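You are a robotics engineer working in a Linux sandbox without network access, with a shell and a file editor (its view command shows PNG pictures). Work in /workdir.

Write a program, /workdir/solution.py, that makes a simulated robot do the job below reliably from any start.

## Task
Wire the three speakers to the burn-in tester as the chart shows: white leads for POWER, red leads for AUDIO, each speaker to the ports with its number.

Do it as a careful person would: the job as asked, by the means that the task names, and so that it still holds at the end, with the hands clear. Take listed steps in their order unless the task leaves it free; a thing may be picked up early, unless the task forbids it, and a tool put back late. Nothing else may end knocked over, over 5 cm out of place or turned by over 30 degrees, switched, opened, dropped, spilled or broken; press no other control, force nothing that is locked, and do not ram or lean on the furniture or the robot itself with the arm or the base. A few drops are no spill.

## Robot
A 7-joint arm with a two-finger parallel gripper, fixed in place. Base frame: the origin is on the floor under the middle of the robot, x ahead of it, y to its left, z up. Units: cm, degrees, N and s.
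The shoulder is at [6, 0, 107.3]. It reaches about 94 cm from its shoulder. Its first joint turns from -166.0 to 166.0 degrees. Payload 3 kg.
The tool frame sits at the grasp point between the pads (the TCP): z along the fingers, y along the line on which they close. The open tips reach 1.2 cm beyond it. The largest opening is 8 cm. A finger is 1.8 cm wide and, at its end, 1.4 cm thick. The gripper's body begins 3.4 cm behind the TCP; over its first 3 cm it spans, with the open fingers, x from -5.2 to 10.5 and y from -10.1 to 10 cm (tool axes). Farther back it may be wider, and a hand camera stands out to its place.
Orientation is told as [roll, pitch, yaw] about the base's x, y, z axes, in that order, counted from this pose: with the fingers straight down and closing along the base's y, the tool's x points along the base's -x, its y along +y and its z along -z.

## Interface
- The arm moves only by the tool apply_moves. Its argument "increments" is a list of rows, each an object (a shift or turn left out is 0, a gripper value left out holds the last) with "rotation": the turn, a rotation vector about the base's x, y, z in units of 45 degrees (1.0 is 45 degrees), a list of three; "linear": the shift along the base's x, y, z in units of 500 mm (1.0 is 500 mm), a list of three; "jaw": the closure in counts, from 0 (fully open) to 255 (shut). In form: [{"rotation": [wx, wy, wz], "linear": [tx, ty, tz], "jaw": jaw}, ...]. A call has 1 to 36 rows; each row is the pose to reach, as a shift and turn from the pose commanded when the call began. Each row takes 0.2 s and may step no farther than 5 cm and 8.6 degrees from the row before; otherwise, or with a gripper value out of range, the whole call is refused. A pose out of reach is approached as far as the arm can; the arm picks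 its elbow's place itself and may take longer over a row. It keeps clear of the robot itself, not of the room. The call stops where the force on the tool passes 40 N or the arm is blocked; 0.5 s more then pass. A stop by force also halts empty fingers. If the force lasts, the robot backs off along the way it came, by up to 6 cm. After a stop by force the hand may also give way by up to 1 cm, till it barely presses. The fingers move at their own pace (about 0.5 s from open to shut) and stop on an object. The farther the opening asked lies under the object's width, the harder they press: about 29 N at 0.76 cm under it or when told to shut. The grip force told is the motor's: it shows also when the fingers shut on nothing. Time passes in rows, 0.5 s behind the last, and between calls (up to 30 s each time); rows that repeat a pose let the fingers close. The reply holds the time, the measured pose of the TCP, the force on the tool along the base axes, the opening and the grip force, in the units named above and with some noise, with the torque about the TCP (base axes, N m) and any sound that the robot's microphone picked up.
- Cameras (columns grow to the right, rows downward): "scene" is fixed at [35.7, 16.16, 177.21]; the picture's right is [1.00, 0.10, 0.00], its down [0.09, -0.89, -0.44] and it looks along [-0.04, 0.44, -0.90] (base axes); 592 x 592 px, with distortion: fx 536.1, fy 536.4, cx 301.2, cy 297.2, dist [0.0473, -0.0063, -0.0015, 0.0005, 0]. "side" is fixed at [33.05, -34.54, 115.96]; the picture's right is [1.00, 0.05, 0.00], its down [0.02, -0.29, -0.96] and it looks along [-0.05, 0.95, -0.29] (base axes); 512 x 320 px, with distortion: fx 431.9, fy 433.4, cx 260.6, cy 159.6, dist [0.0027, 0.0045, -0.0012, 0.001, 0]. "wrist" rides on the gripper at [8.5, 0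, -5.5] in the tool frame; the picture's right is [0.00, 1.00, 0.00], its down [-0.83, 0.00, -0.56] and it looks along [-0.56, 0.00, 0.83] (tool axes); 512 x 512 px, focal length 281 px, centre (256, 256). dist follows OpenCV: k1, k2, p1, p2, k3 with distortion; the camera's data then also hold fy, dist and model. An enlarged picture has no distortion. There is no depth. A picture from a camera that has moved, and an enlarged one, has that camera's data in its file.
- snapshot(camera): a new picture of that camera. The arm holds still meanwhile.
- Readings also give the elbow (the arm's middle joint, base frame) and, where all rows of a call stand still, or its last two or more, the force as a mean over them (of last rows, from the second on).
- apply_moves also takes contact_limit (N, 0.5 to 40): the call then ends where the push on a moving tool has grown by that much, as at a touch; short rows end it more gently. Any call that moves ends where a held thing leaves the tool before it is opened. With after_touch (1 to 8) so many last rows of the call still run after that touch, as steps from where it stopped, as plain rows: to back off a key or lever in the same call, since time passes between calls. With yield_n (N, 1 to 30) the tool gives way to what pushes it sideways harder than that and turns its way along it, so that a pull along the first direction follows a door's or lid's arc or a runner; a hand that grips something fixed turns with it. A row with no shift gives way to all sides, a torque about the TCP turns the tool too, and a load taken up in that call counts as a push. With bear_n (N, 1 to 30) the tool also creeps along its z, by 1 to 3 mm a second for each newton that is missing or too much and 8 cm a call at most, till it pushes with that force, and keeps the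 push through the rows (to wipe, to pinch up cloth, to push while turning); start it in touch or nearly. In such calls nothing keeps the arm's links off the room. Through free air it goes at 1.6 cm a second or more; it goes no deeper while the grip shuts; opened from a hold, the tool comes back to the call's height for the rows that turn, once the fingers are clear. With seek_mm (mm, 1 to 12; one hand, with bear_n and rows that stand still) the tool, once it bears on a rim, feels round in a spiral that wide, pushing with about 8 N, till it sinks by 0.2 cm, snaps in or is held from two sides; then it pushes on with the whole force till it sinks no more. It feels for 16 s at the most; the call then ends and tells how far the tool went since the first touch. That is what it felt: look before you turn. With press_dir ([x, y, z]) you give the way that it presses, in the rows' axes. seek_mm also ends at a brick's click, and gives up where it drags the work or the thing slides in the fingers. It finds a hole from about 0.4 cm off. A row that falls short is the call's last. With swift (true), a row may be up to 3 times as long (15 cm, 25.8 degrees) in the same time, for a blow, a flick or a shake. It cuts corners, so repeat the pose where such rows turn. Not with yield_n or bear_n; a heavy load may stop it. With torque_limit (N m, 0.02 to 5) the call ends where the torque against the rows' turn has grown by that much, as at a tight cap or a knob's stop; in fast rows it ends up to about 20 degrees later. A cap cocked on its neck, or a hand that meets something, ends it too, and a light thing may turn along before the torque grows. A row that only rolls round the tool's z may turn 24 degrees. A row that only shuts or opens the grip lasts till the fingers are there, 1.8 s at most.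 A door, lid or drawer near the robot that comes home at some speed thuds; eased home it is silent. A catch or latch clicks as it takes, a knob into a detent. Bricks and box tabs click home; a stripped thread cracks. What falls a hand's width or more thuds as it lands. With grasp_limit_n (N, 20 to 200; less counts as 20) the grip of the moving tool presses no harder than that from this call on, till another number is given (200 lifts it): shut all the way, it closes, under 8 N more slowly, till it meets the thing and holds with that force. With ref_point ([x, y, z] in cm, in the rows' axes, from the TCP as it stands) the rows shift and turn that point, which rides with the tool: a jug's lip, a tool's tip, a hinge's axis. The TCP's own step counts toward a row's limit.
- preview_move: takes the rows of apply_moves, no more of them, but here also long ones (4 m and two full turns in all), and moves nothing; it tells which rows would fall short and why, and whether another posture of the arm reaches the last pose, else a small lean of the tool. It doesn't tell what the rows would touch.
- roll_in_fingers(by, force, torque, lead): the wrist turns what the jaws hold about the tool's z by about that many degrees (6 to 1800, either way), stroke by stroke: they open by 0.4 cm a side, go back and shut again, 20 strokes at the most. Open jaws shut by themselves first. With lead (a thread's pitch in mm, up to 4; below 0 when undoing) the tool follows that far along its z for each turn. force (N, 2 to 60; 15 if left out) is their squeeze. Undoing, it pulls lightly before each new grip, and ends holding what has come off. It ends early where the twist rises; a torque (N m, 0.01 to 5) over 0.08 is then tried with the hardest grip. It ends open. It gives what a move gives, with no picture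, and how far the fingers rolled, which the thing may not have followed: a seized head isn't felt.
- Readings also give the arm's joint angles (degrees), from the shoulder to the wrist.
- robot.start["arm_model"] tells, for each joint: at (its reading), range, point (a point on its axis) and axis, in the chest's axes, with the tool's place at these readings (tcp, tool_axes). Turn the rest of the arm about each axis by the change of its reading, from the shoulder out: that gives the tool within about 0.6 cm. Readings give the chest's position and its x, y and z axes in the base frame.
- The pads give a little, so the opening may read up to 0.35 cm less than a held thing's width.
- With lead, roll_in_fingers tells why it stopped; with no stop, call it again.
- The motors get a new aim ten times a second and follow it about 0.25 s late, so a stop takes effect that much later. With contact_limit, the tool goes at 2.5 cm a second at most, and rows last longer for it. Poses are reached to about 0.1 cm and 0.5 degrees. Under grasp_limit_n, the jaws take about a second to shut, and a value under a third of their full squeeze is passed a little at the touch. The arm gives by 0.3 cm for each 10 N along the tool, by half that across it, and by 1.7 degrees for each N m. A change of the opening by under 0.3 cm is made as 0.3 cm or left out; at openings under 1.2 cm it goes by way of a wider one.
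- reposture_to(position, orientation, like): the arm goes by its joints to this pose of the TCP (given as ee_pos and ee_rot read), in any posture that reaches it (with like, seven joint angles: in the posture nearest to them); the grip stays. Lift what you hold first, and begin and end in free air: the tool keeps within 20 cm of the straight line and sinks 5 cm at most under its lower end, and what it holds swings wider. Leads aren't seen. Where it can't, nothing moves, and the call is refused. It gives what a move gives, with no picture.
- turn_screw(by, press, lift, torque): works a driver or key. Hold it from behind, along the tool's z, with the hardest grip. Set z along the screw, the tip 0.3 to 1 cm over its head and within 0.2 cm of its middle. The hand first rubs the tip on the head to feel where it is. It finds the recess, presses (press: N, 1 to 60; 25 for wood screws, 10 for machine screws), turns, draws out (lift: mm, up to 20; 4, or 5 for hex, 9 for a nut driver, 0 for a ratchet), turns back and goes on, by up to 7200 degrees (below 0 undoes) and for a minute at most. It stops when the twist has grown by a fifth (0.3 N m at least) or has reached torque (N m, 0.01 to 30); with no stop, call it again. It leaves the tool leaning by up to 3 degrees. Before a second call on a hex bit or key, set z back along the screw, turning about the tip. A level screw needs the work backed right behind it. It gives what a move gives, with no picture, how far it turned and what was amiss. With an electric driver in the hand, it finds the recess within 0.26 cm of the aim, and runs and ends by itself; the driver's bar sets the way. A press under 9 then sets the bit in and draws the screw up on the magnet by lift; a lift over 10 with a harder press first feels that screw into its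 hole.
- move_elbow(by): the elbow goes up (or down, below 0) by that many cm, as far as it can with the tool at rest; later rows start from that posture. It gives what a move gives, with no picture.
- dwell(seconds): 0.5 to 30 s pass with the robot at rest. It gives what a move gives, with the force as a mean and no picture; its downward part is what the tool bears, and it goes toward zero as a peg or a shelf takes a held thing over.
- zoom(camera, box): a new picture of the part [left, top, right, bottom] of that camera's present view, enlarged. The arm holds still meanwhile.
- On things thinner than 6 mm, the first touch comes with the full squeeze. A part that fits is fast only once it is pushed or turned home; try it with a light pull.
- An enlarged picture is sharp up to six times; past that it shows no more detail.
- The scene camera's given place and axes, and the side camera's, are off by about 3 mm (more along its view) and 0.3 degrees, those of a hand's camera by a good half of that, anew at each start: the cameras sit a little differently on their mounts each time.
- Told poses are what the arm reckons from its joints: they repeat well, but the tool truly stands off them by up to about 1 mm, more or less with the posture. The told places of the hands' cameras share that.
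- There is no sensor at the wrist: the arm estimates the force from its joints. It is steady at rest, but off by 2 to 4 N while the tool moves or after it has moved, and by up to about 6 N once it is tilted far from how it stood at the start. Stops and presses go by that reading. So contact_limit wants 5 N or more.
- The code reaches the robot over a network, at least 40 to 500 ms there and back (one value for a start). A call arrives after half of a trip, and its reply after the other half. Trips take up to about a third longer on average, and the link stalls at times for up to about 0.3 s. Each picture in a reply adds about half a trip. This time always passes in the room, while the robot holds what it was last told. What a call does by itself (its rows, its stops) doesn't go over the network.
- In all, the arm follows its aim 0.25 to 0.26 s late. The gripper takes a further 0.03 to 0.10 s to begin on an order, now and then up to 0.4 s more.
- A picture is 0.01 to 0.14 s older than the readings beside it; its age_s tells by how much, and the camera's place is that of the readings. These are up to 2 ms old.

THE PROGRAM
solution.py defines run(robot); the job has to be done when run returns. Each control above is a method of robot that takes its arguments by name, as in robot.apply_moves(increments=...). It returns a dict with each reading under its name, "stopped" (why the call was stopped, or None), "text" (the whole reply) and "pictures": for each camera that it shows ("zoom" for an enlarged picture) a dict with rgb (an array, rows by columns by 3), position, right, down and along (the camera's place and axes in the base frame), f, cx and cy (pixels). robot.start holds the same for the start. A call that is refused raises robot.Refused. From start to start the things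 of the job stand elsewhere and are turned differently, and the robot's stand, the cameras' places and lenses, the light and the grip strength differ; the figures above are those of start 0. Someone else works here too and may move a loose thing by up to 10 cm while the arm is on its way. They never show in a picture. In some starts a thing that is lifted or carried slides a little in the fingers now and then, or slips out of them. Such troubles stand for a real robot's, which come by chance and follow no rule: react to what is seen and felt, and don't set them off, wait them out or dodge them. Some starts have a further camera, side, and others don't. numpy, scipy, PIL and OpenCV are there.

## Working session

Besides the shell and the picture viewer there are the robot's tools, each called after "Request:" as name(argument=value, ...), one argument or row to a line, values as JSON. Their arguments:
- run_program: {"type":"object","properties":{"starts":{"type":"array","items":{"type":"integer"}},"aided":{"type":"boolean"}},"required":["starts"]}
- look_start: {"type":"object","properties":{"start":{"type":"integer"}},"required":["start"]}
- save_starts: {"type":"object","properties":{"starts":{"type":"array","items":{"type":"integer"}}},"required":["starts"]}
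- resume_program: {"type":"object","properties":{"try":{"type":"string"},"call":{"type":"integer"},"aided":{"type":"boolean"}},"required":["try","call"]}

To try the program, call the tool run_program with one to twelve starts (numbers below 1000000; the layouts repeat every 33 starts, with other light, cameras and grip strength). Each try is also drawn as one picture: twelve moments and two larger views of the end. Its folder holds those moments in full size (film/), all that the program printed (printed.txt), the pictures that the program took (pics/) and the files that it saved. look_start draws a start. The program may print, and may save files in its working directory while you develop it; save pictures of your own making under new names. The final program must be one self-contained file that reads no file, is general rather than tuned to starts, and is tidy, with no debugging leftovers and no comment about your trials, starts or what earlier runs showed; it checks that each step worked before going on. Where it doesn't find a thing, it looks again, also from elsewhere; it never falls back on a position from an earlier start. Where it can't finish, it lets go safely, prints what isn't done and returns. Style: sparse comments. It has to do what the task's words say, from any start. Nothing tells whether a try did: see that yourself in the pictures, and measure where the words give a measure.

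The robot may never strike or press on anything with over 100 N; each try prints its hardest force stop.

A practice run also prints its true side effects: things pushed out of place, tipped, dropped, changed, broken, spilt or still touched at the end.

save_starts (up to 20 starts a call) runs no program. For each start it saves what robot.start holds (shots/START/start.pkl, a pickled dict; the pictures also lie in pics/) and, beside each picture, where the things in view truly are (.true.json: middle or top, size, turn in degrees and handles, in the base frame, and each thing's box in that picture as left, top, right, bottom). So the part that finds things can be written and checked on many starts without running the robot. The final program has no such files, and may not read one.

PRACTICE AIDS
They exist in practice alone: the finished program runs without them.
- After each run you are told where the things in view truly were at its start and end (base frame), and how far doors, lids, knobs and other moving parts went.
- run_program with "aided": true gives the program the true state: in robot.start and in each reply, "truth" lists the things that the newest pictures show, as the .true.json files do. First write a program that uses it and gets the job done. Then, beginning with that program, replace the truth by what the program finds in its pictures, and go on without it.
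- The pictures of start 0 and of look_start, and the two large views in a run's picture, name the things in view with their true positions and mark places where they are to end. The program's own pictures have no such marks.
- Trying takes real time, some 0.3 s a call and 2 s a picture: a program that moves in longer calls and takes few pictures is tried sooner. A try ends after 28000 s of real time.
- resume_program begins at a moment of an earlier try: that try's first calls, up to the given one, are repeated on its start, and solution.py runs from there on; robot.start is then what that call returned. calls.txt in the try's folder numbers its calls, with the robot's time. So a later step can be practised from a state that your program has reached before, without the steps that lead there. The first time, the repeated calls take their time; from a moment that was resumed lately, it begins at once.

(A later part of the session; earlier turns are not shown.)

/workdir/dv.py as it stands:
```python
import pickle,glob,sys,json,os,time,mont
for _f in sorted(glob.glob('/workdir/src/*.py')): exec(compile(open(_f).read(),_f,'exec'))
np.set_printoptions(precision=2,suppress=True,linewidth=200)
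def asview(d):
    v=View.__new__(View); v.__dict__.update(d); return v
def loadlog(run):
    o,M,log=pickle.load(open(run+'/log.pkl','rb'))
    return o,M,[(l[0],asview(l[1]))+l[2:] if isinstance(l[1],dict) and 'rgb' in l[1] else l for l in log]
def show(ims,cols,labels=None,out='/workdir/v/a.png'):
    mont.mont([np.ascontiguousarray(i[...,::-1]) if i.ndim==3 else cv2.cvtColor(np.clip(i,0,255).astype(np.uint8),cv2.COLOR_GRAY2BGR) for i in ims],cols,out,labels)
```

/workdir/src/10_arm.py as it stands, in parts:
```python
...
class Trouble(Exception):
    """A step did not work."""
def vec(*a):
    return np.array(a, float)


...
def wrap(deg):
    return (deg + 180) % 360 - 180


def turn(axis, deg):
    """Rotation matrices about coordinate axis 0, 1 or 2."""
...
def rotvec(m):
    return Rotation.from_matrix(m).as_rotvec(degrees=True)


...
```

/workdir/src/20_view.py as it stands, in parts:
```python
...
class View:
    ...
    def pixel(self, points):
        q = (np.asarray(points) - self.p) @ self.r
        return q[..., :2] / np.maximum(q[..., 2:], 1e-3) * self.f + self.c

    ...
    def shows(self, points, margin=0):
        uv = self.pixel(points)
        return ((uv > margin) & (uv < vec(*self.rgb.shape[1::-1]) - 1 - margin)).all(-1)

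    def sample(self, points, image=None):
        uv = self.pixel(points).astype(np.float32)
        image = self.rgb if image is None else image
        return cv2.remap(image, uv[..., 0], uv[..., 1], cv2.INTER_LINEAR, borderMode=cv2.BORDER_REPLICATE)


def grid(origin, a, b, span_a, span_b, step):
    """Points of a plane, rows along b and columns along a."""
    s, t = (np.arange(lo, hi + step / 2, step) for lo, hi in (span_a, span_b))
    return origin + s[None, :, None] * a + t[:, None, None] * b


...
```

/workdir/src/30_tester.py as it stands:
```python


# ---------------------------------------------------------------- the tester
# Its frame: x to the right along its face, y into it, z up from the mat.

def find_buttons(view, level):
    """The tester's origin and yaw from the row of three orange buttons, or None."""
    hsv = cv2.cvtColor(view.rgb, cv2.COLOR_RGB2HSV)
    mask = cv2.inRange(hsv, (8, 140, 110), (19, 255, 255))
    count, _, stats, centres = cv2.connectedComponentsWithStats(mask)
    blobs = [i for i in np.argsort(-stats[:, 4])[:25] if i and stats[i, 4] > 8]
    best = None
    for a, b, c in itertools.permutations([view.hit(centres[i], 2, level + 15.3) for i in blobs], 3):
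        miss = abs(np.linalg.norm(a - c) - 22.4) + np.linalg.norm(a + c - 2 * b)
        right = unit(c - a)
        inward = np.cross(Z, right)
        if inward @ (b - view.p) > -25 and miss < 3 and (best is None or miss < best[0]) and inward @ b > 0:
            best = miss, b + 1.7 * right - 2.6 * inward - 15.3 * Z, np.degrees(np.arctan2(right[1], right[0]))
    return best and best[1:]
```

View /workdir/v/a.png

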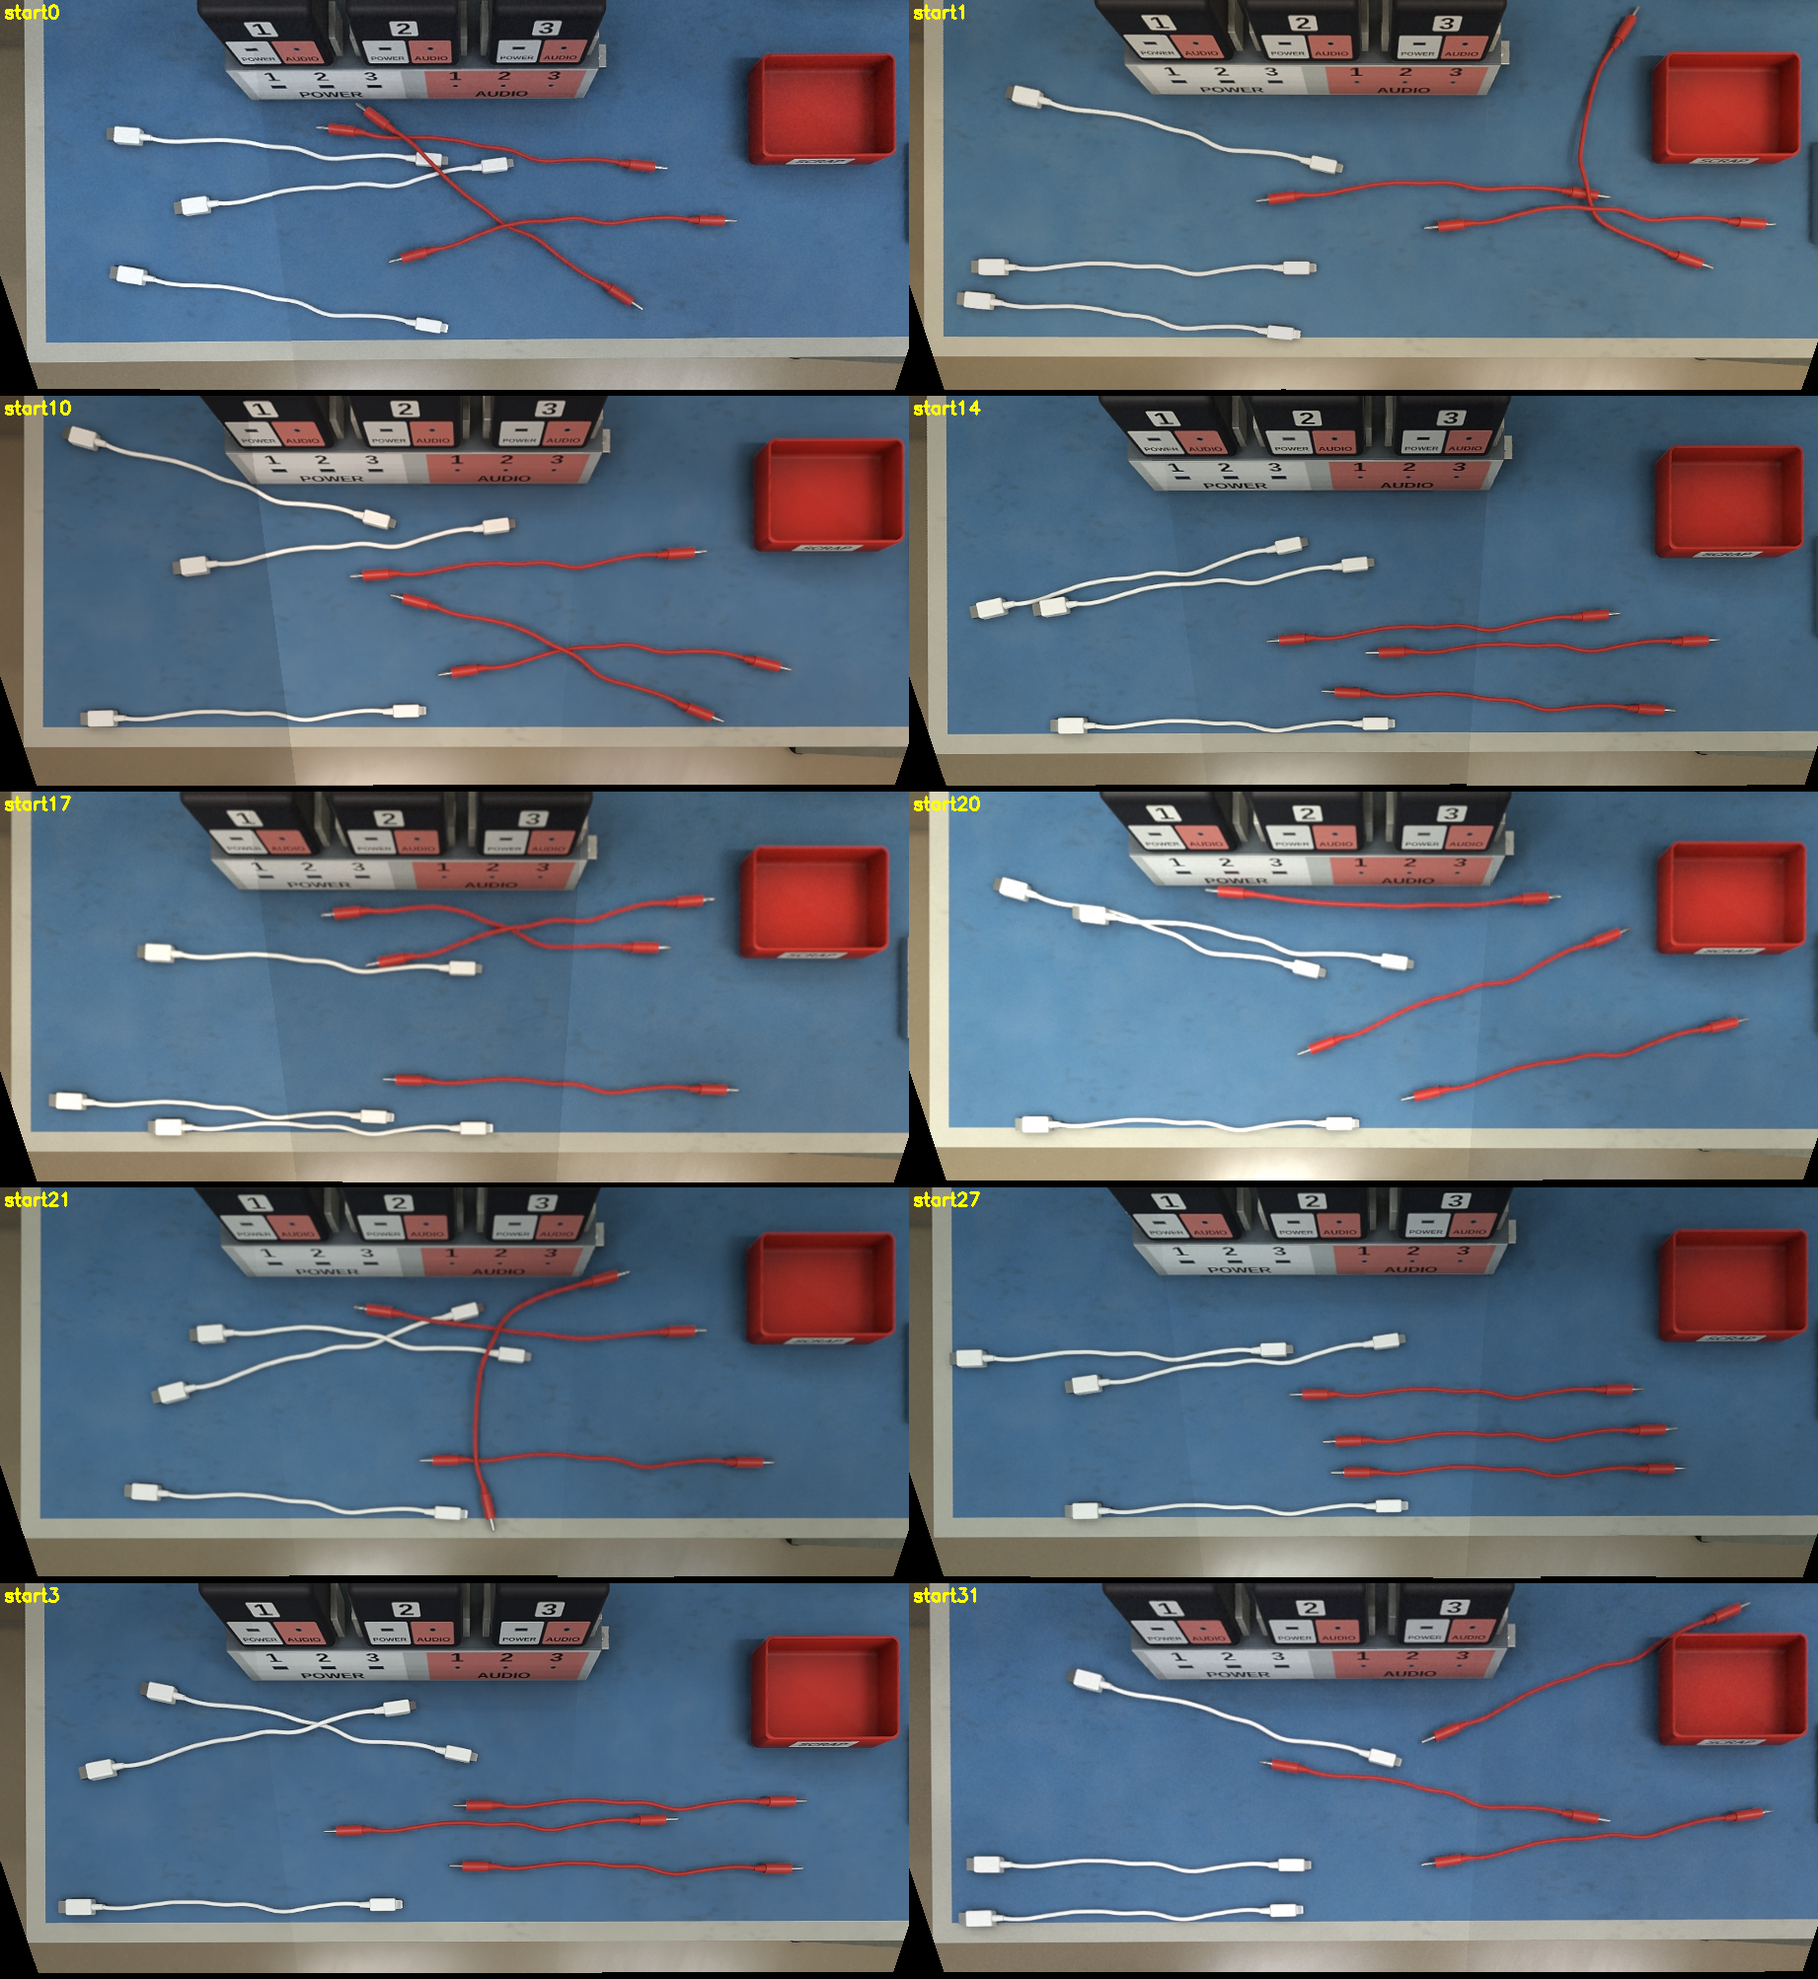

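```bash
cd /workdir; cat > e2.py <<'E'
from dv import *
ims=[];lab=[]
for run in ['runs/011_start%d'%k for k in (0,20,21)]:
    o,M,log=loadlog(run); T=[l[1] for l in log if l[0] in('cal','face')]
    ims+=[cv2.resize(t.rgb,(280,280),interpolation=cv2.INTER_AREA) for t in T]
t=T[5]; f=t.sample(grid(vec(0,0,0),X,Z,(-18,18),(-1,17),.04))[::-1]
show(ims,7); a=cv2.imread('v/a.png'); b=np.zeros((f.shape[0],a.shape[1],3),np.uint8); b[:,:f.shape[1]]=f[...,::-1]; cv2.imwrite('v/a.png',np.r_[a,b])
E
python3 e2.py
```

```text
(no output)
```

View /workdir/v/a.png

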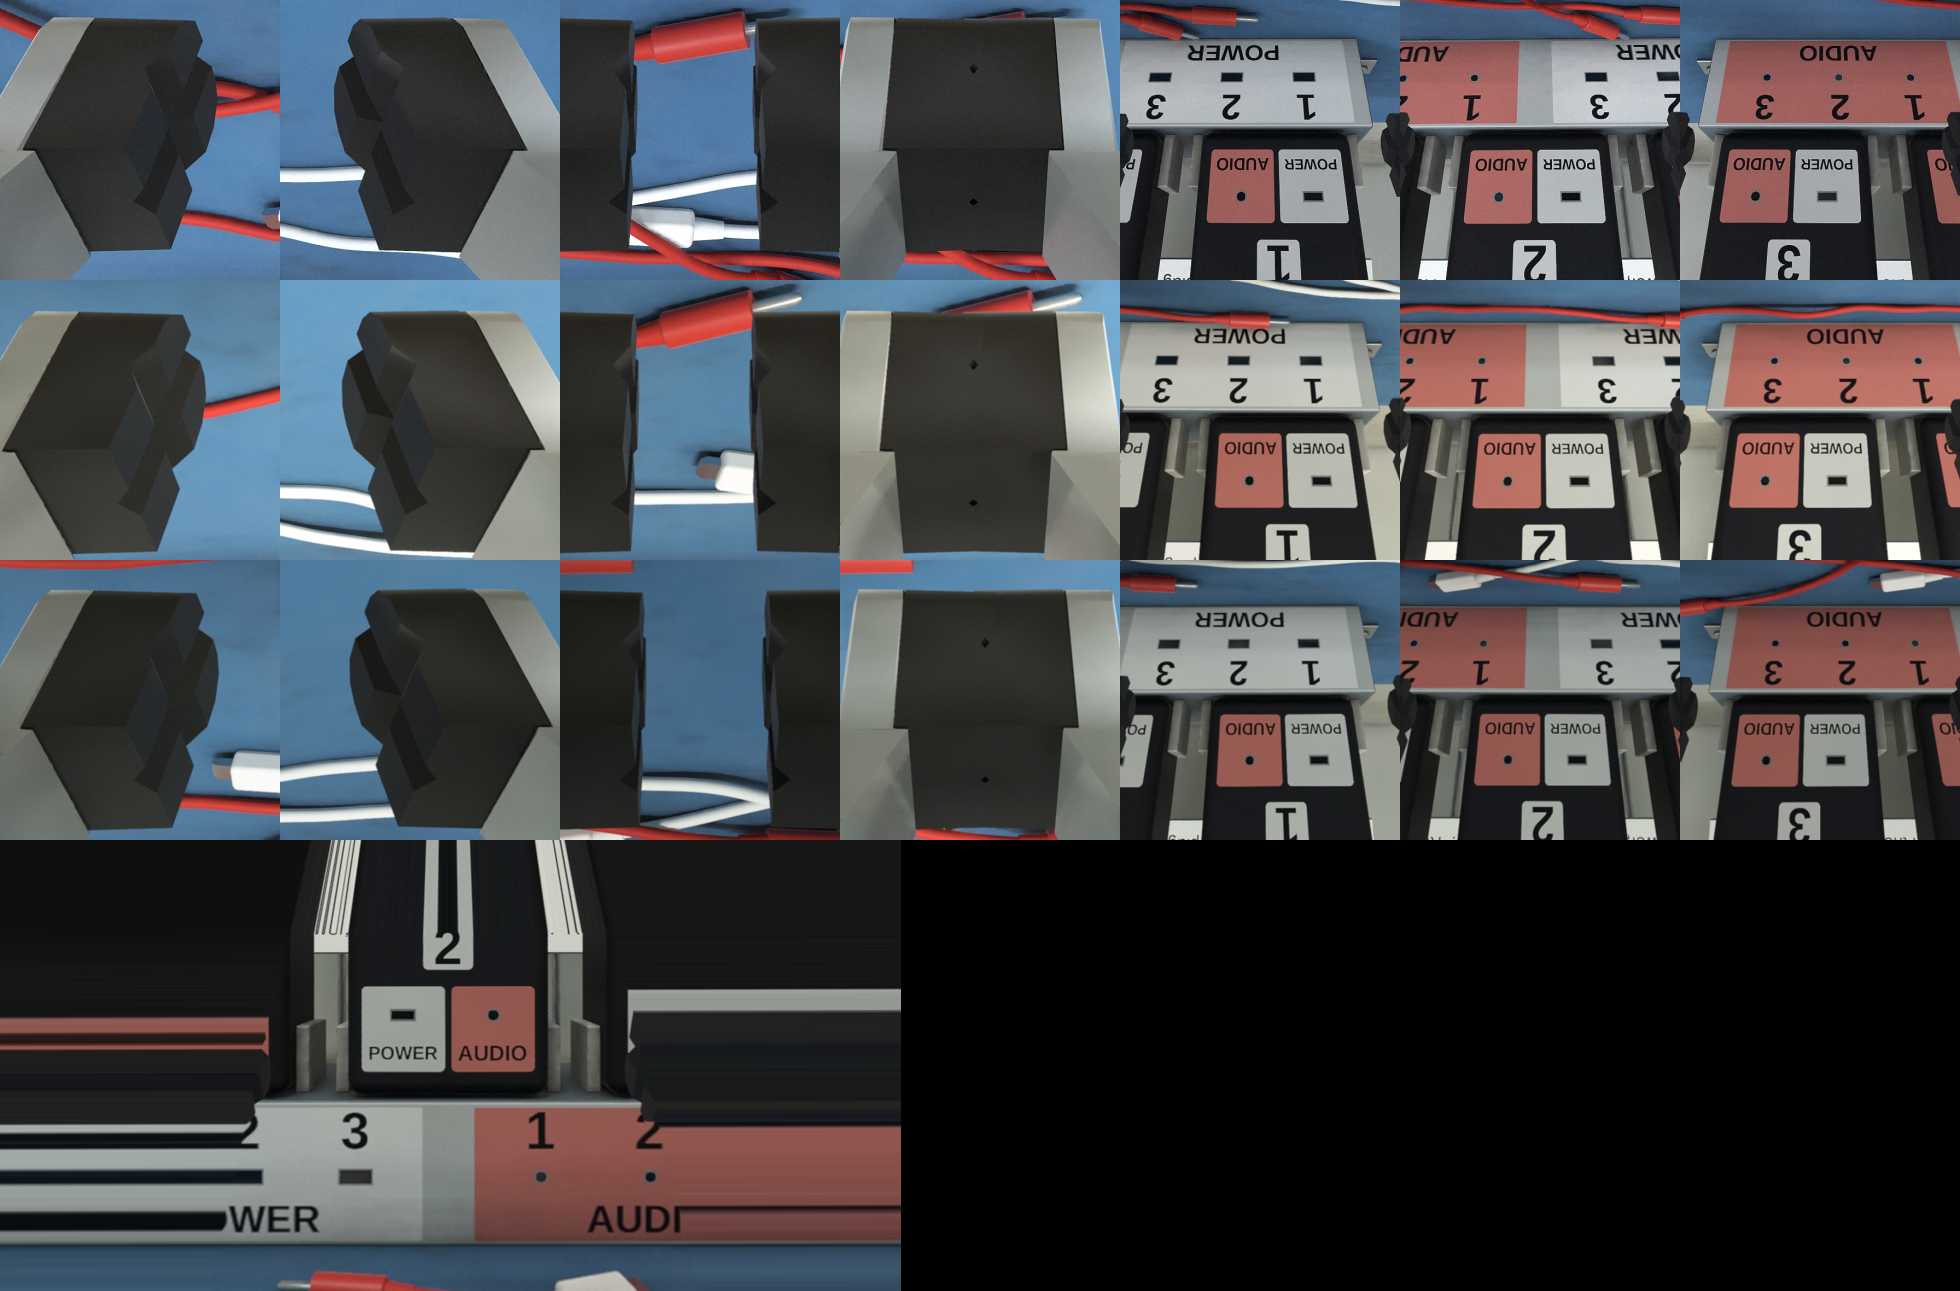

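```bash
cd /workdir; cat >> src/20_view.py <<'E'


PAD_CORNER = vec(0.88, 1.0, -0.65)
EYE = vec(8.5, 0, -5.55), np.c_[Y, -0.827 * X - 0.5622 * Z, -0.5622 * X + 0.827 * Z]


def pad_corner(view, side):
    """Pixel of the pointed outer corner of a dark finger pad."""
    value = cv2.GaussianBlur(view.rgb.max(2).astype(np.float32), (0, 0), 1)
    pad = np.median(value[200:320, 200:312])
    _, labels, stats, _ = cv2.connectedComponentsWithStats((value < 1.45 * pad + 8).astype(np.uint8))
    rows, cols = np.nonzero(labels[170:400] == 1 + stats[1:, 4].argmax())
    tip = cols * side >= (cols * side).max() - 1
    return vec((cols * side).max() * side, 170 + rows[tip].mean())


def fit_mount(sights):
    """Shift and turn of the hand camera off its told place, from pad corners at known openings."""
    def misses(x):
        out = []
        for view, side, width in sights:
            corner = PAD_CORNER * vec(1, side, 1) + side * width / 2 * Y
            q = ((corner - EYE[0]) @ EYE[1] - x[:3]) @ turn(2, x[3])
            out += list(q[:2] / q[2] * view.f + view.c - pad_corner(view, side))
        return out
    fit = least_squares(misses, np.zeros(4))
    return fit.x[:3], turn(2, fit.x[3]), np.abs(fit.fun).max()
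E
cat > e3.py <<'E'
from dv import *
import dv
D=[]
for run in sorted(glob.glob('runs/011_*')):
    o,M,log=loadlog(run); C=[l for l in log if l[0]=='cal']
    D.append([(C[0][1],-1,C[0][4]),(C[1][1],1,C[1][4]),(C[3][1],-1,C[3][4]),(C[3][1],1,C[3][4])])
for y0 in (.9,1.0,1.1):
    dv.PAD_CORNER[1]=y0; R=[]
    for s in D:
        t,r,e=fit_mount(s); R.append(np.r_[t,rotvec(r)[2],e,s[0][2],s[2][2]])
    print(y0,np.mean(R,0),np.std(R,0))
    if y0==1.0: print(np.array(R))
E
python3 e3.py
```

```text
0.9 [-0.01 -0.01  0.01  0.02 16.37  8.    0.  ] [0.06 0.11 0.12 0.09 0.68 0.01 0.  ]
1.0 [-0.01 -0.09 -0.19  0.02 32.14  8.    0.  ] [0.06 0.12 0.13 0.09 0.68 0.01 0.  ]
[[ 0.05 -0.07 -0.4  -0.03 31.73  8.    0.  ]
 [ 0.06 -0.02 -0.14 -0.02 33.5   8.    0.  ]
 [ 0.02 -0.11  0.03  0.03 31.27  8.    0.  ]
 [-0.01 -0.13 -0.07 -0.12 32.81  7.99  0.  ]
 [-0.12 -0.35 -0.16  0.03 32.    8.    0.  ]
 [ 0.07 -0.14 -0.12  0.1  31.88  8.01  0.  ]
 [-0.05 -0.14 -0.19  0.1  32.31  8.    0.  ]
 [ 0.02  0.05 -0.12  0.13 31.38  8.    0.  ]
 [-0.   -0.16 -0.21 -0.01 32.35  8.    0.  ]
 [-0.11 -0.05 -0.16  0.06 33.    7.99  0.  ]
 [-0.01 -0.14 -0.22  0.14 32.23  8.01  0.  ]
 [-0.02  0.15 -0.45 -0.14 31.19  8.    0.  ]]
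1.1 [-0.01 -0.18 -0.39  0.02 47.09  8.    0.  ] [0.06 0.12 0.13 0.09 0.76 0.01 0.  ]
```

```bash
cd /workdir; cat >> e3.py <<'E'
for y0 in (.76,.78,.8,.82):
    dv.PAD_CORNER[1]=y0; R=[]
    for s in D:
        t,r,e=fit_mount(s); R.append(np.r_[t,rotvec(r)[2],e])
    print(y0,np.mean(R,0),np.std(R,0),np.max(R,0)[4])
E
python3 e3.py | tail -4
```

```text
0.76 [-0.01  0.11  0.28  0.02  9.24] [0.06 0.11 0.12 0.09 2.25] 15.57201473840675
0.78 [-0.01  0.09  0.25  0.02  5.83] [0.06 0.11 0.12 0.09 2.18] 12.011268426683557
0.8 [-0.01  0.08  0.21  0.02  4.26] [0.06 0.11 0.12 0.09 1.44] 8.487837657592905
0.82 [-0.01  0.06  0.17  0.02  4.09] [0.06 0.11 0.12 0.09 1.15] 7.329618109162311
```

```bash
cd /workdir; sed -i 's/PAD_CORNER = vec(0.88, 1.0, -0.65)/PAD_CORNER = vec(1.04, 0.81, -0.76)/' src/20_view.py; cat >> src/30_tester.py <<'E'


HOLE = {"wide": (1.3, 0.55), "slim": (0.95, 0.38), "red": (0.45, 0.45)}
LOW, HIGH = 3.0, 9.8
TESTER_PORTS = [("wide", vec(x, 0, LOW)) for x in (-13.1, -8.5, -3.9)] + [("red", vec(x, 0, LOW)) for x in (3.9, 8.5, 13.1)]
SPEAKERS = (-11.2, 0.0, 11.2)


def find_hole(view, kind, guess, reach):
    """The middle of a port on the face's plane near the guess, and how well it matches."""
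    step, rim = 0.02, 0.06
    half = vec(*HOLE[kind]) / 2 + rim
    span = np.round((half + 0.14) / step) * step
    xz = np.abs(grid(0 * X, X, Z, (-span[0], span[0]), (-span[1], span[1]), step)[..., ::2])
    outside = np.linalg.norm(xz, axis=2) - half[0] if kind == "red" else (xz - half).max(2)
    pattern = np.clip(outside / 0.04 + 0.5, 0, 1).astype(np.float32)
    wide = span + reach
    red = view.sample(grid(guess, X, Z, (-wide[0], wide[0]), (-wide[1], wide[1]), step))[..., 0].astype(np.float32)
    label = np.percentile(red, 75)
    _, score, _, at = cv2.minMaxLoc(cv2.matchTemplate(np.clip(red, 0.6 * label, 0.92 * label), pattern, cv2.TM_CCOEFF_NORMED))
    return guess + vec(at[0] * step - reach, 0, at[1] * step - reach), score


def fit_tester(views):
    """Shift and yaw of the tester against the working frame, from its six ports."""
    sights = []
    for view, (kind, port) in itertools.product(views, TESTER_PORTS):
        if view.shows(port, 45):
            place, score = find_hole(view, kind, port, 1.0)
            if score > 0.75:
                sights.append((view, port, view.pixel(place)))
    if len({port[0] for _, port, _ in sights}) < 4:
        raise Trouble("the tester's ports are not in sight")
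    fit = least_squares(lambda x: np.concatenate([v.pixel(x[:3] + turn(2, x[3]) @ port) - uv for v, port, uv in sights]),
                        np.zeros(4), loss="soft_l1")
    return fit.x[:3], fit.x[3], np.median(np.abs(fit.fun))
E
cat > e3.py <<'E'
from dv import *
import copy
def fixed(v,t,r,o=0*X,yaw=0):
    v=copy.copy(v); A=turn(2,yaw); v.p=(v.p+v.r@t-o)@A; v.r=A.T@v.r@r; return v
def prep(run):
    o,M,log=loadlog(run); C=[l for l in log if l[0]=='cal']
    t,r,e=fit_mount([(C[0][1],-1,C[0][4]),(C[1][1],1,C[1][4]),(C[3][1],-1,C[3][4]),(C[3][1],1,C[3][4])])
    F=[fixed(l[1],t,r) for l in log if l[0]=='face']; s,yaw,res=fit_tester(F)
    return o,M,log,t,r,e,s,yaw,res
if __name__=='__main__':
  H=[]
  for run in sorted(glob.glob('runs/011_*')):
    o,M,log,t,r,e,s,yaw,res=prep(run)
    F=[fixed(l[1],t,r,s,yaw) for l in log if l[0]=='face']
    h=[find_hole(v,k,vec(c+d,0,HIGH),.8) for v,c in zip(F,SPEAKERS) for k,d in (('slim',-1.9),('red',1.9))]
    print(run[9:],t,'%.1f'%e,s,'%.2f %.2f %.1f'%(yaw,yaw+rotvec(M)[2],res),np.array([x[0][0] for x in h]),np.array([x[0][2] for x in h]),'%.2f'%min(x[1] for x in h))
    H.append([find_hole(F[i//3*2],k,p,.8)[0]-p for i,(k,p) in enumerate(TESTER_PORTS)])
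  print(np.mean(H,0)[:,::2].T)
E
python3 e3.py
```

```text
start0 [ 0.05  0.01 -0.2 ] 3.6 [ 0.29 -0.01  0.11] 0.18 -45.03 0.4 [-13.06  -9.26  -1.9    1.88   9.28  13.06] [9.8  9.8  9.78 9.78 9.8  9.8 ] 0.94
start1 [0.06 0.06 0.05] 4.1 [-0.42  0.34  0.21] -0.28 -45.23 0.4 [-13.14  -9.32  -1.92   1.88   9.3   13.1 ] [9.82 9.82 9.82 9.82 9.8  9.8 ] 0.94
start10 [ 0.02 -0.02  0.21] 7.3 [0.3  0.99 0.18] -0.11 -135.13 0.2 [-13.1   -9.3   -1.92   1.86   9.3   13.08] [9.8 9.8 9.8 9.8 9.8 9.8] 0.96
start14 [-0.01 -0.04  0.12] 4.4 [-0.11  0.35  0.06] 0.20 -90.04 0.2 [-13.12  -9.32  -1.88   1.92   9.32  13.12] [9.82 9.82 9.84 9.84 9.82 9.82] 0.94
start17 [-0.12 -0.25  0.03] 3.3 [-0.81 -0.3   0.17] 0.03 -45.07 0.3 [-13.06  -9.26  -1.92   1.88   9.32  13.12] [9.82 9.8  9.82 9.8  9.8  9.8 ] 0.97
start20 [ 0.07 -0.05  0.07] 2.6 [-0.18  0.27  0.16] -0.03 -44.98 0.3 [-13.1   -9.3   -1.88   1.92   9.28  13.08] [9.8  9.8  9.78 9.78 9.82 9.82] 0.97
start21 [-0.04 -0.05 -0.  ] 2.9 [-0.03  0.98  0.06] -0.06 -45.03 0.2 [-13.08  -9.3   -1.9    1.9    9.3   13.1 ] [9.8  9.8  9.82 9.82 9.8  9.8 ] 0.97
start27 [0.02 0.14 0.07] 3.5 [0.22 1.15 0.1 ] 0.11 -90.03 0.2 [-13.08  -9.28  -1.9    1.9    9.32  13.12] [9.82 9.8  9.82 9.8  9.82 9.8 ] 0.96
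start3 [-0.   -0.07 -0.02] 4.8 [ 0.56 -0.02  0.06] 0.06 -90.10 0.2 [-13.08  -9.28  -1.92   1.88   9.32  13.12] [9.8 9.8 9.8 9.8 9.8 9.8] 0.94
start31 [-0.1   0.04  0.03] 3.5 [0.22 0.08 0.19] 0.14 -90.01 0.3 [-13.1   -9.28  -1.9    1.9    9.32  13.12] [9.82 9.82 9.8  9.78 9.82 9.82] 0.96
start6 [-0.01 -0.05 -0.02] 3.9 [0.08 0.93 0.13] -0.11 -90.09 0.5 [-13.16  -9.34  -1.96   1.86   9.3   13.12] [9.82 9.84 9.8  9.82 9.82 9.82] 0.95
start7 [-0.02  0.23 -0.25] 4.3 [ 0.02 -0.23  0.18] 0.13 -89.74 0.1 [-13.1  -9.3  -1.9   1.9   9.3  13.1] [9.8  9.8  9.78 9.78 9.82 9.8 ] 0.97
[[ 0.    0.    0.01  0.    0.    0.  ]
 [ 0.    0.01  0.01  0.   -0.    0.  ]]
```

```bash
cd /workdir; cat > src/40_leads.py <<'E'


# ---------------------------------------------------------------- seeing the leads

BODY, NECK, CABLE = 2.6, 1.0, 26.0
WIDTH = {"wide": 1.6, "slim": 1.2, "red": 1.04}
THICK = {"wide": 0.9, "slim": 0.8, "red": 1.04}
TIP = {"wide": 0.9, "slim": 0.65, "red": 1.4}
COLOUR = {"wide": "white", "slim": "white", "red": "red"}


def blur(image, sigma):
    return cv2.GaussianBlur(image.astype(np.float32), (0, 0), sigma)


def ramp(value, zero, one):
    return np.clip((value - zero) / (one - zero), 0, 1).astype(np.float32)


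def disc(radius):
    return cv2.getStructuringElement(cv2.MORPH_ELLIPSE, (2 * int(radius) + 1,) * 2)


def direction(heading):
    a = np.radians(heading)
    return np.stack([-np.sin(a), np.cos(a)], -1)


def heading_of(d):
    return np.degrees(np.arctan2(-d[..., 0], d[..., 1]))


def placed(at, heading, local):
    """Points given as (ahead, to the left) of poses on the mat."""
    d = direction(heading)[..., None, :]
    return np.asarray(at)[..., None, :] + local[:, :1] * d + local[:, 1:] * d[..., ::-1] * vec(-1, 1)


def patch(along, across):
    return np.array(list(itertools.product(along, across)), float)


class Plug:
    """A plug on the mat; at is the middle of its body."""

    def __init__(self, kind, at, heading, score=0.0):
        self.kind, self.at, self.heading, self.score = kind, np.asarray(at, float), float(wrap(heading)), score

    def point(self, forward):
        return self.at + forward * direction(self.heading)


class Map:
    """Pictures from one place, laid out on the mat, with how white and how red each spot is."""

    def __init__(self, views, span_x, span_y, step, mat_edge=None, level=0.45):
        self.corner, self.step, self.eye, self.level = vec(span_x[0], span_y[0]), step, views[0].p, level
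        points = grid(level * Z, X, Y, span_x, span_y, step)
        self.x, self.y = points[..., 0], points[..., 1]
        self.rgb, mat = np.zeros(points.shape, np.float32), np.ones(points.shape, np.float32)
        self.seen = np.zeros(self.x.shape, bool)
        for view in views:
            rgb, inside = view.sample(points).astype(np.float32), view.shows(points, 1)
            self.rgb[inside], mat[inside] = rgb[inside], self.mat_colour(rgb, inside)[inside]
            self.seen |= inside
        r, g, b = blur(self.rgb, 0.04 / step).transpose(2, 0, 1) + 1
        self.bare = (r / b < 1.3 * mat[..., 0] / mat[..., 2]) & self.seen
        self.mat_edge = self.find_edges() if mat_edge is None else mat_edge
        self.shade = {"white": (g / mat[..., 1] - 1) / (np.minimum(2.0, 250 / mat[..., 1]) - 1), "red": (r - g) / mat[..., 1]}
        self.shade["white"] *= ramp(r / b, 0.6, 0.8)
        rim = self.y[:, 0] < self.mat_edge[1] + 0.1
        if rim.any():
            usual = np.median(b[rim & (self.y[:, 0] > self.mat_edge[1] - 1.6)], axis=0) if (rim & (self.y[:, 0] > self.mat_edge[1] - 1.6)).any() else b[0]
            usual = ndimage.median_filter(usual, int(7 / step), mode="mirror")
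            self.shade["white"][rim] = (b[rim] - usual) / np.maximum(np.minimum(0.3 * usual, 252 - usual), 12)
        self.ink = {"white": ramp(self.shade["white"], 0.2, 0.7), "red": ramp((r - g) / (r + g), 0.12, 0.4)}
        face = self.seen_at(np.array([[-17.2, 0, 0], [17.2, 0, 0], [19.7, 4, 0], [17.2, 0, 6], [16.5, 0, 17], [17, 14, 17],
                                      [-17, 14, 17], [-16.5, 0, 17], [-17.2, 0, 6], [-19.7, 4, 0]]))
        away = cv2.fillConvexPoly(np.zeros(self.x.shape, np.uint8), cv2.convexHull(self.cell(face).astype(np.int32)), 1) > 0
        away |= ~self.seen | (self.x < self.mat_edge[0] + 0.15) | (self.y < self.mat_edge[1] - 1.9)
        solid = ~self.bare & ~away & (self.y > self.mat_edge[1])
        self.solid = cv2.morphologyEx(solid.astype(np.uint8), cv2.MORPH_OPEN, disc(2.0 / step))
        away |= cv2.dilate(self.solid, np.ones((int(0.9 / step),) * 2, np.uint8)) > 0
        for colour in self.ink:
            self.ink[colour][away] = 0
            self.shade[colour] = np.where(away, 0, np.maximum(self.shade[colour], 0)).astype(np.float32)
        self.hidden = away.astype(np.float32)
        self.leads = np.maximum(self.ink["white"], self.ink["red"])

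    def mat_colour(self, rgb, inside):
        """The colour of the bare mat about each spot."""
        blue = (inside & (rgb[..., 2] > 1.4 * rgb[..., 0]) & (rgb[..., 2] > 50)).astype(np.float32)
        size = np.maximum((vec(*blue.shape[::-1]) * self.step * 2).astype(int), 2)
        weight, total = (blur(cv2.resize(a, size, interpolation=cv2.INTER_AREA), 4) for a in (blue, rgb * blue[..., None]))
        mean = (rgb * blue[..., None]).sum((0, 1)) / max(blue.sum(), 1) + 1
        return cv2.resize(((total + 1e-3 * mean) / (weight[..., None] + 1e-3)).astype(np.float32), blue.shape[::-1])

    def find_edges(self):
        rows = self.bare[:, (self.x[0] > -30) & (self.x[0] < 40)].mean(1) > 0.3
        cols = self.bare[(self.y[:, 0] > -20) & (self.y[:, 0] < 0)].mean(0) > 0.3
        return vec(self.x[0, cols.argmax()], self.y[rows.argmax(), 0])

    def seen_at(self, points):
        """Where points in space show in the map."""
        return (self.eye + (points - self.eye) * (self.eye[2] - self.level) / (self.eye[2] - points[..., 2:]))[..., :2]

    def cell(self, xy):
        return (xy - self.corner) / self.step

    def read(self, image, xy):
        c = self.cell(xy)
        return ndimage.map_coordinates(image, [c[..., 1], c[..., 0]], order=1, mode="constant")

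    def plug_score(self, kind, at, heading):
        ink, half, tip = self.ink[COLOUR[kind]], WIDTH[kind] / 2, BODY / 2 + TIP[kind]

        def mean(along, across):
            return self.read(ink, placed(at, heading, patch(along, across))).mean(-1)
        length = np.linspace(-1.05, 1.05, 5)
        flanks = np.stack([mean(length, [s * (half + 0.3)]) for s in (1, -1)])
        shoulders = np.stack([mean([-2.0, -2.4], [s * max(half - 0.1, 0.55)]) for s in (1, -1)])
        beyond = mean([1.75, 2.2] if kind == "red" else [tip + 0.35, tip + 0.8], [-0.25, 0, 0.25])
        return (mean(length, [0.14 - half, half - 0.14]) + 0.5 * mean(length, [0]) + 0.5 * mean([-1.7, -2.1, -2.5, -2.9], [0]) - 1
                - 0.3 * flanks.min(0) - 0.2 * flanks.mean(0) - 0.2 * shoulders.min(0) - 0.1 * shoulders.mean(0) - 0.35 * beyond)

    def polish(self, kind, at, heading):
        moves = np.array(list(itertools.product((0, -1, 1), repeat=3)))
        for size in (0.2, 0.2, 0.1, 0.1, 0.05):
            ats, headings = at + size * moves[:, :2], heading + 25 * size * moves[:, 2]
            scores = self.plug_score(kind, ats, headings)
            near = np.exp((scores - scores.max()) / 0.02)
            at, heading = near @ ats / near.sum(), near @ headings / near.sum()
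        return Plug(kind, at, heading, float(self.plug_score(kind, at[None], vec(heading))[0]))

    def plugs(self, kinds):
        """The plugs of these kinds, all of one colour, the clearest first."""
        every = max(1, int(round(0.24 / self.step)))
        thick = blur(self.ink[COLOUR[kinds[0]]], 0.3 / self.step)[::every, ::every] > 0.66
        ats = np.c_[self.x[::every, ::every][thick], self.y[::every, ::every][thick]]
        headings, found = np.arange(0, 360, 12.0), []
        for kind in kinds if len(ats) else ():
            scores = self.plug_score(kind, ats[:, None], headings[None])
            for _ in range(14):
                i, j = np.unravel_index(scores.argmax(), scores.shape)
                if scores[i, j] < 0.35:
                    break
                found.append(self.polish(kind, ats[i], headings[j]))
                scores[np.linalg.norm(ats - ats[i], axis=1) < 0.9] = 0
        kept = []
        for plug in sorted(found, key=lambda p: -p.score):
            axis = placed(plug.at, plug.heading, patch([-1, 0, 1], [0]))
            if plug.score > 0.5 and all(cKDTree(placed(k.at, k.heading, patch(np.linspace(-1.5, 1.3, 8), [0]))).query(axis)[0].min() > 0.7 for k in kept):
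                kept.append(plug)
        return kept
E
cat > e4.py <<'E'
from e3 import *
def draw(m,plugs,paths=()):
    im=np.clip(m.rgb,0,255).astype(np.uint8).copy(); c=lambda p:tuple(int(round(v)) for v in m.cell(p))
    for k,pa in enumerate(paths): cv2.polylines(im,[m.cell(pa).round().astype(np.int32)],False,[(0,255,0),(255,0,255),(0,0,0),(255,255,0),(0,255,255),(0,0,255)][k%6],1)
    for p in plugs:
        w=WIDTH[p.kind]/2; cv2.polylines(im,[m.cell(placed(p.at,p.heading,np.array([[-1.3,-w],[1.3,-w],[2.2,0],[1.3,w],[-1.3,w]]))).round().astype(np.int32)],True,(0,255,0),1)
    im=im[::-1].copy()
    for p in plugs:
        x,y=c(p.at); cv2.putText(im,'%s%d'%(p.kind[0],p.score*100),(x-10,im.shape[0]-y-14),0,.45,(255,255,0),1)
    return im
def getmap(run):
    o,M,log,t,r,e,s,yaw,res=prep(run)
    T=[fixed(l[1],t,r,s,yaw) for l in log if l[0]=='tile']
    tr={tuple(x['centre']):x for l in log if l[0]=='truth' for tt in l[1:] for x in tt if 'plug' in x['name']}
    A=M@turn(2,yaw); O=o+M@s
    truth=[Plug(x['name'].split()[0],((vec(*x['centre'])-O)@A)[:2],x['yaw']-rotvec(A)[2]) for x in tr.values()]
    for p in truth: p.at=p.point({'wide':1.35,'slim':1.475,'red':1.1}[p.kind]-1.3)
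    return Map(T,(-42,50),(-29,10),.08),truth
if __name__=='__main__':
  ims=[];lab=[];E=[]
  for run in sorted(glob.glob('runs/011_*')):
    t=time.time(); m,truth=getmap(run); P=m.plugs(['wide','slim'])+m.plugs(['red'])
    bad=[]
    for p in P:
        q=min(truth,key=lambda q:np.linalg.norm(q.at-p.at)); d=p.at-q.at
        if np.linalg.norm(d)>.7 or q.kind!=p.kind or abs(wrap(p.heading-q.heading))>15: bad.append((p.kind,p.at,round(p.heading),round(p.score,2)))
        else: E.append((d@direction(q.heading),d@direction(q.heading+90),wrap(p.heading-q.heading),p.score))
    print(run[9:],len(P),len(truth),m.mat_edge,bad,'%.1f'%(time.time()-t))
    if run[14:] in sys.argv: ims+=[draw(m,P),np.dstack([m.ink['red'],m.ink['white'],m.hidden*.4+m.ink['white']]).__mul__(255).astype(np.uint8)[::-1]]
  print(np.mean(E,0),np.std(E,0),np.min(E,0),np.max(E,0))
  if ims: show([cv2.resize(i,None,fx=.8,fy=.8,interpolation=cv2.INTER_AREA) for i in ims],2)
E
python3 e4.py 0 20 17
```

```text
start0 12 10 [-37.68 -24.44] [('red', array([ -0.33, -15.84]), 105, 1.0), ('red', array([-4.17, -2.09]), 55, 0.97), ('red', array([ 20.39, -19.97]), -122, 0.97), ('red', array([ 29.47, -12.44]), -93, 0.93)] 1.9
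start1 12 10 [-37.68 -24.36] [('red', array([30.67,  6.82]), -32, 0.99), ('red', array([ 37.17, -16.44]), -110, 0.96)] 1.2
start10 12 10 [-37.36 -24.36] [('red', array([ 28.42, -22.96]), -112, 1.0), ('red', array([ -0.07, -11.9 ]), 74, 0.99)] 1.3
start14 12 10 [-37.68 -24.36] [('red', array([ 27.36, -12.68]), -86, 1.0), ('red', array([ -3.03, -15.05]), 93, 0.96)] 1.3
start17 13 10 [-37.44 -24.28] [('slim', array([-23.73, -23.85]), 88, 1.0), ('red', array([28.51, -1.24]), -86, 1.0), ('red', array([-1.36, -7.14]), 99, 1.0), ('red', array([ 9.88, -3.81]), 93, 0.57)] 1.3
start20 12 10 [-37.44 -24.28] [('red', array([28.51, -5.24]), -70, 1.0), ('red', array([ -0.04, -16.  ]), 109, 0.96)] 1.2
start21 12 10 [-37.52 -24.44] [('red', array([19.04, -0.4 ]), -75, 1.0), ('red', array([26.86, -5.7 ]), -89, 1.0), ('red', array([  7.44, -23.23]), -166, 0.98), ('red', array([-3.24, -3.64]), 81, 0.95)] 1.3
start27 12 10 [-37.6  -24.28] [('red', array([ 29.32, -11.64]), -90, 1.0), ('red', array([ -1.05, -12.  ]), 89, 0.95)] 1.2
start3 12 10 [-37.68 -24.28] [('red', array([  5.94, -12.6 ]), 90, 1.0), ('red', array([ 36.34, -12.2 ]), -90, 0.93)] 1.3
start31 12 10 [-37.52 -24.2 ] [('red', array([40.41,  6.61]), -68, 0.99), ('red', array([12.24, -5.22]), 111, 0.98)] 1.2
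start6 12 10 [-37.52 -24.36] [('red', array([  5.37, -13.28]), 96, 0.99), ('red', array([35.6 , -9.27]), -83, 0.95)] 1.3
start7 12 10 [-37.44 -24.2 ] [('red', array([  7.13, -12.68]), 89, 1.0), ('red', array([ 37.57, -12.2 ]), -90, 0.96)] 1.5
[ 0.05 -0.   -1.27  0.99] [0.15 0.19 1.1  0.04] [-0.35 -0.4  -3.74  0.7 ] [0.35 0.41 3.67 1.  ]
```

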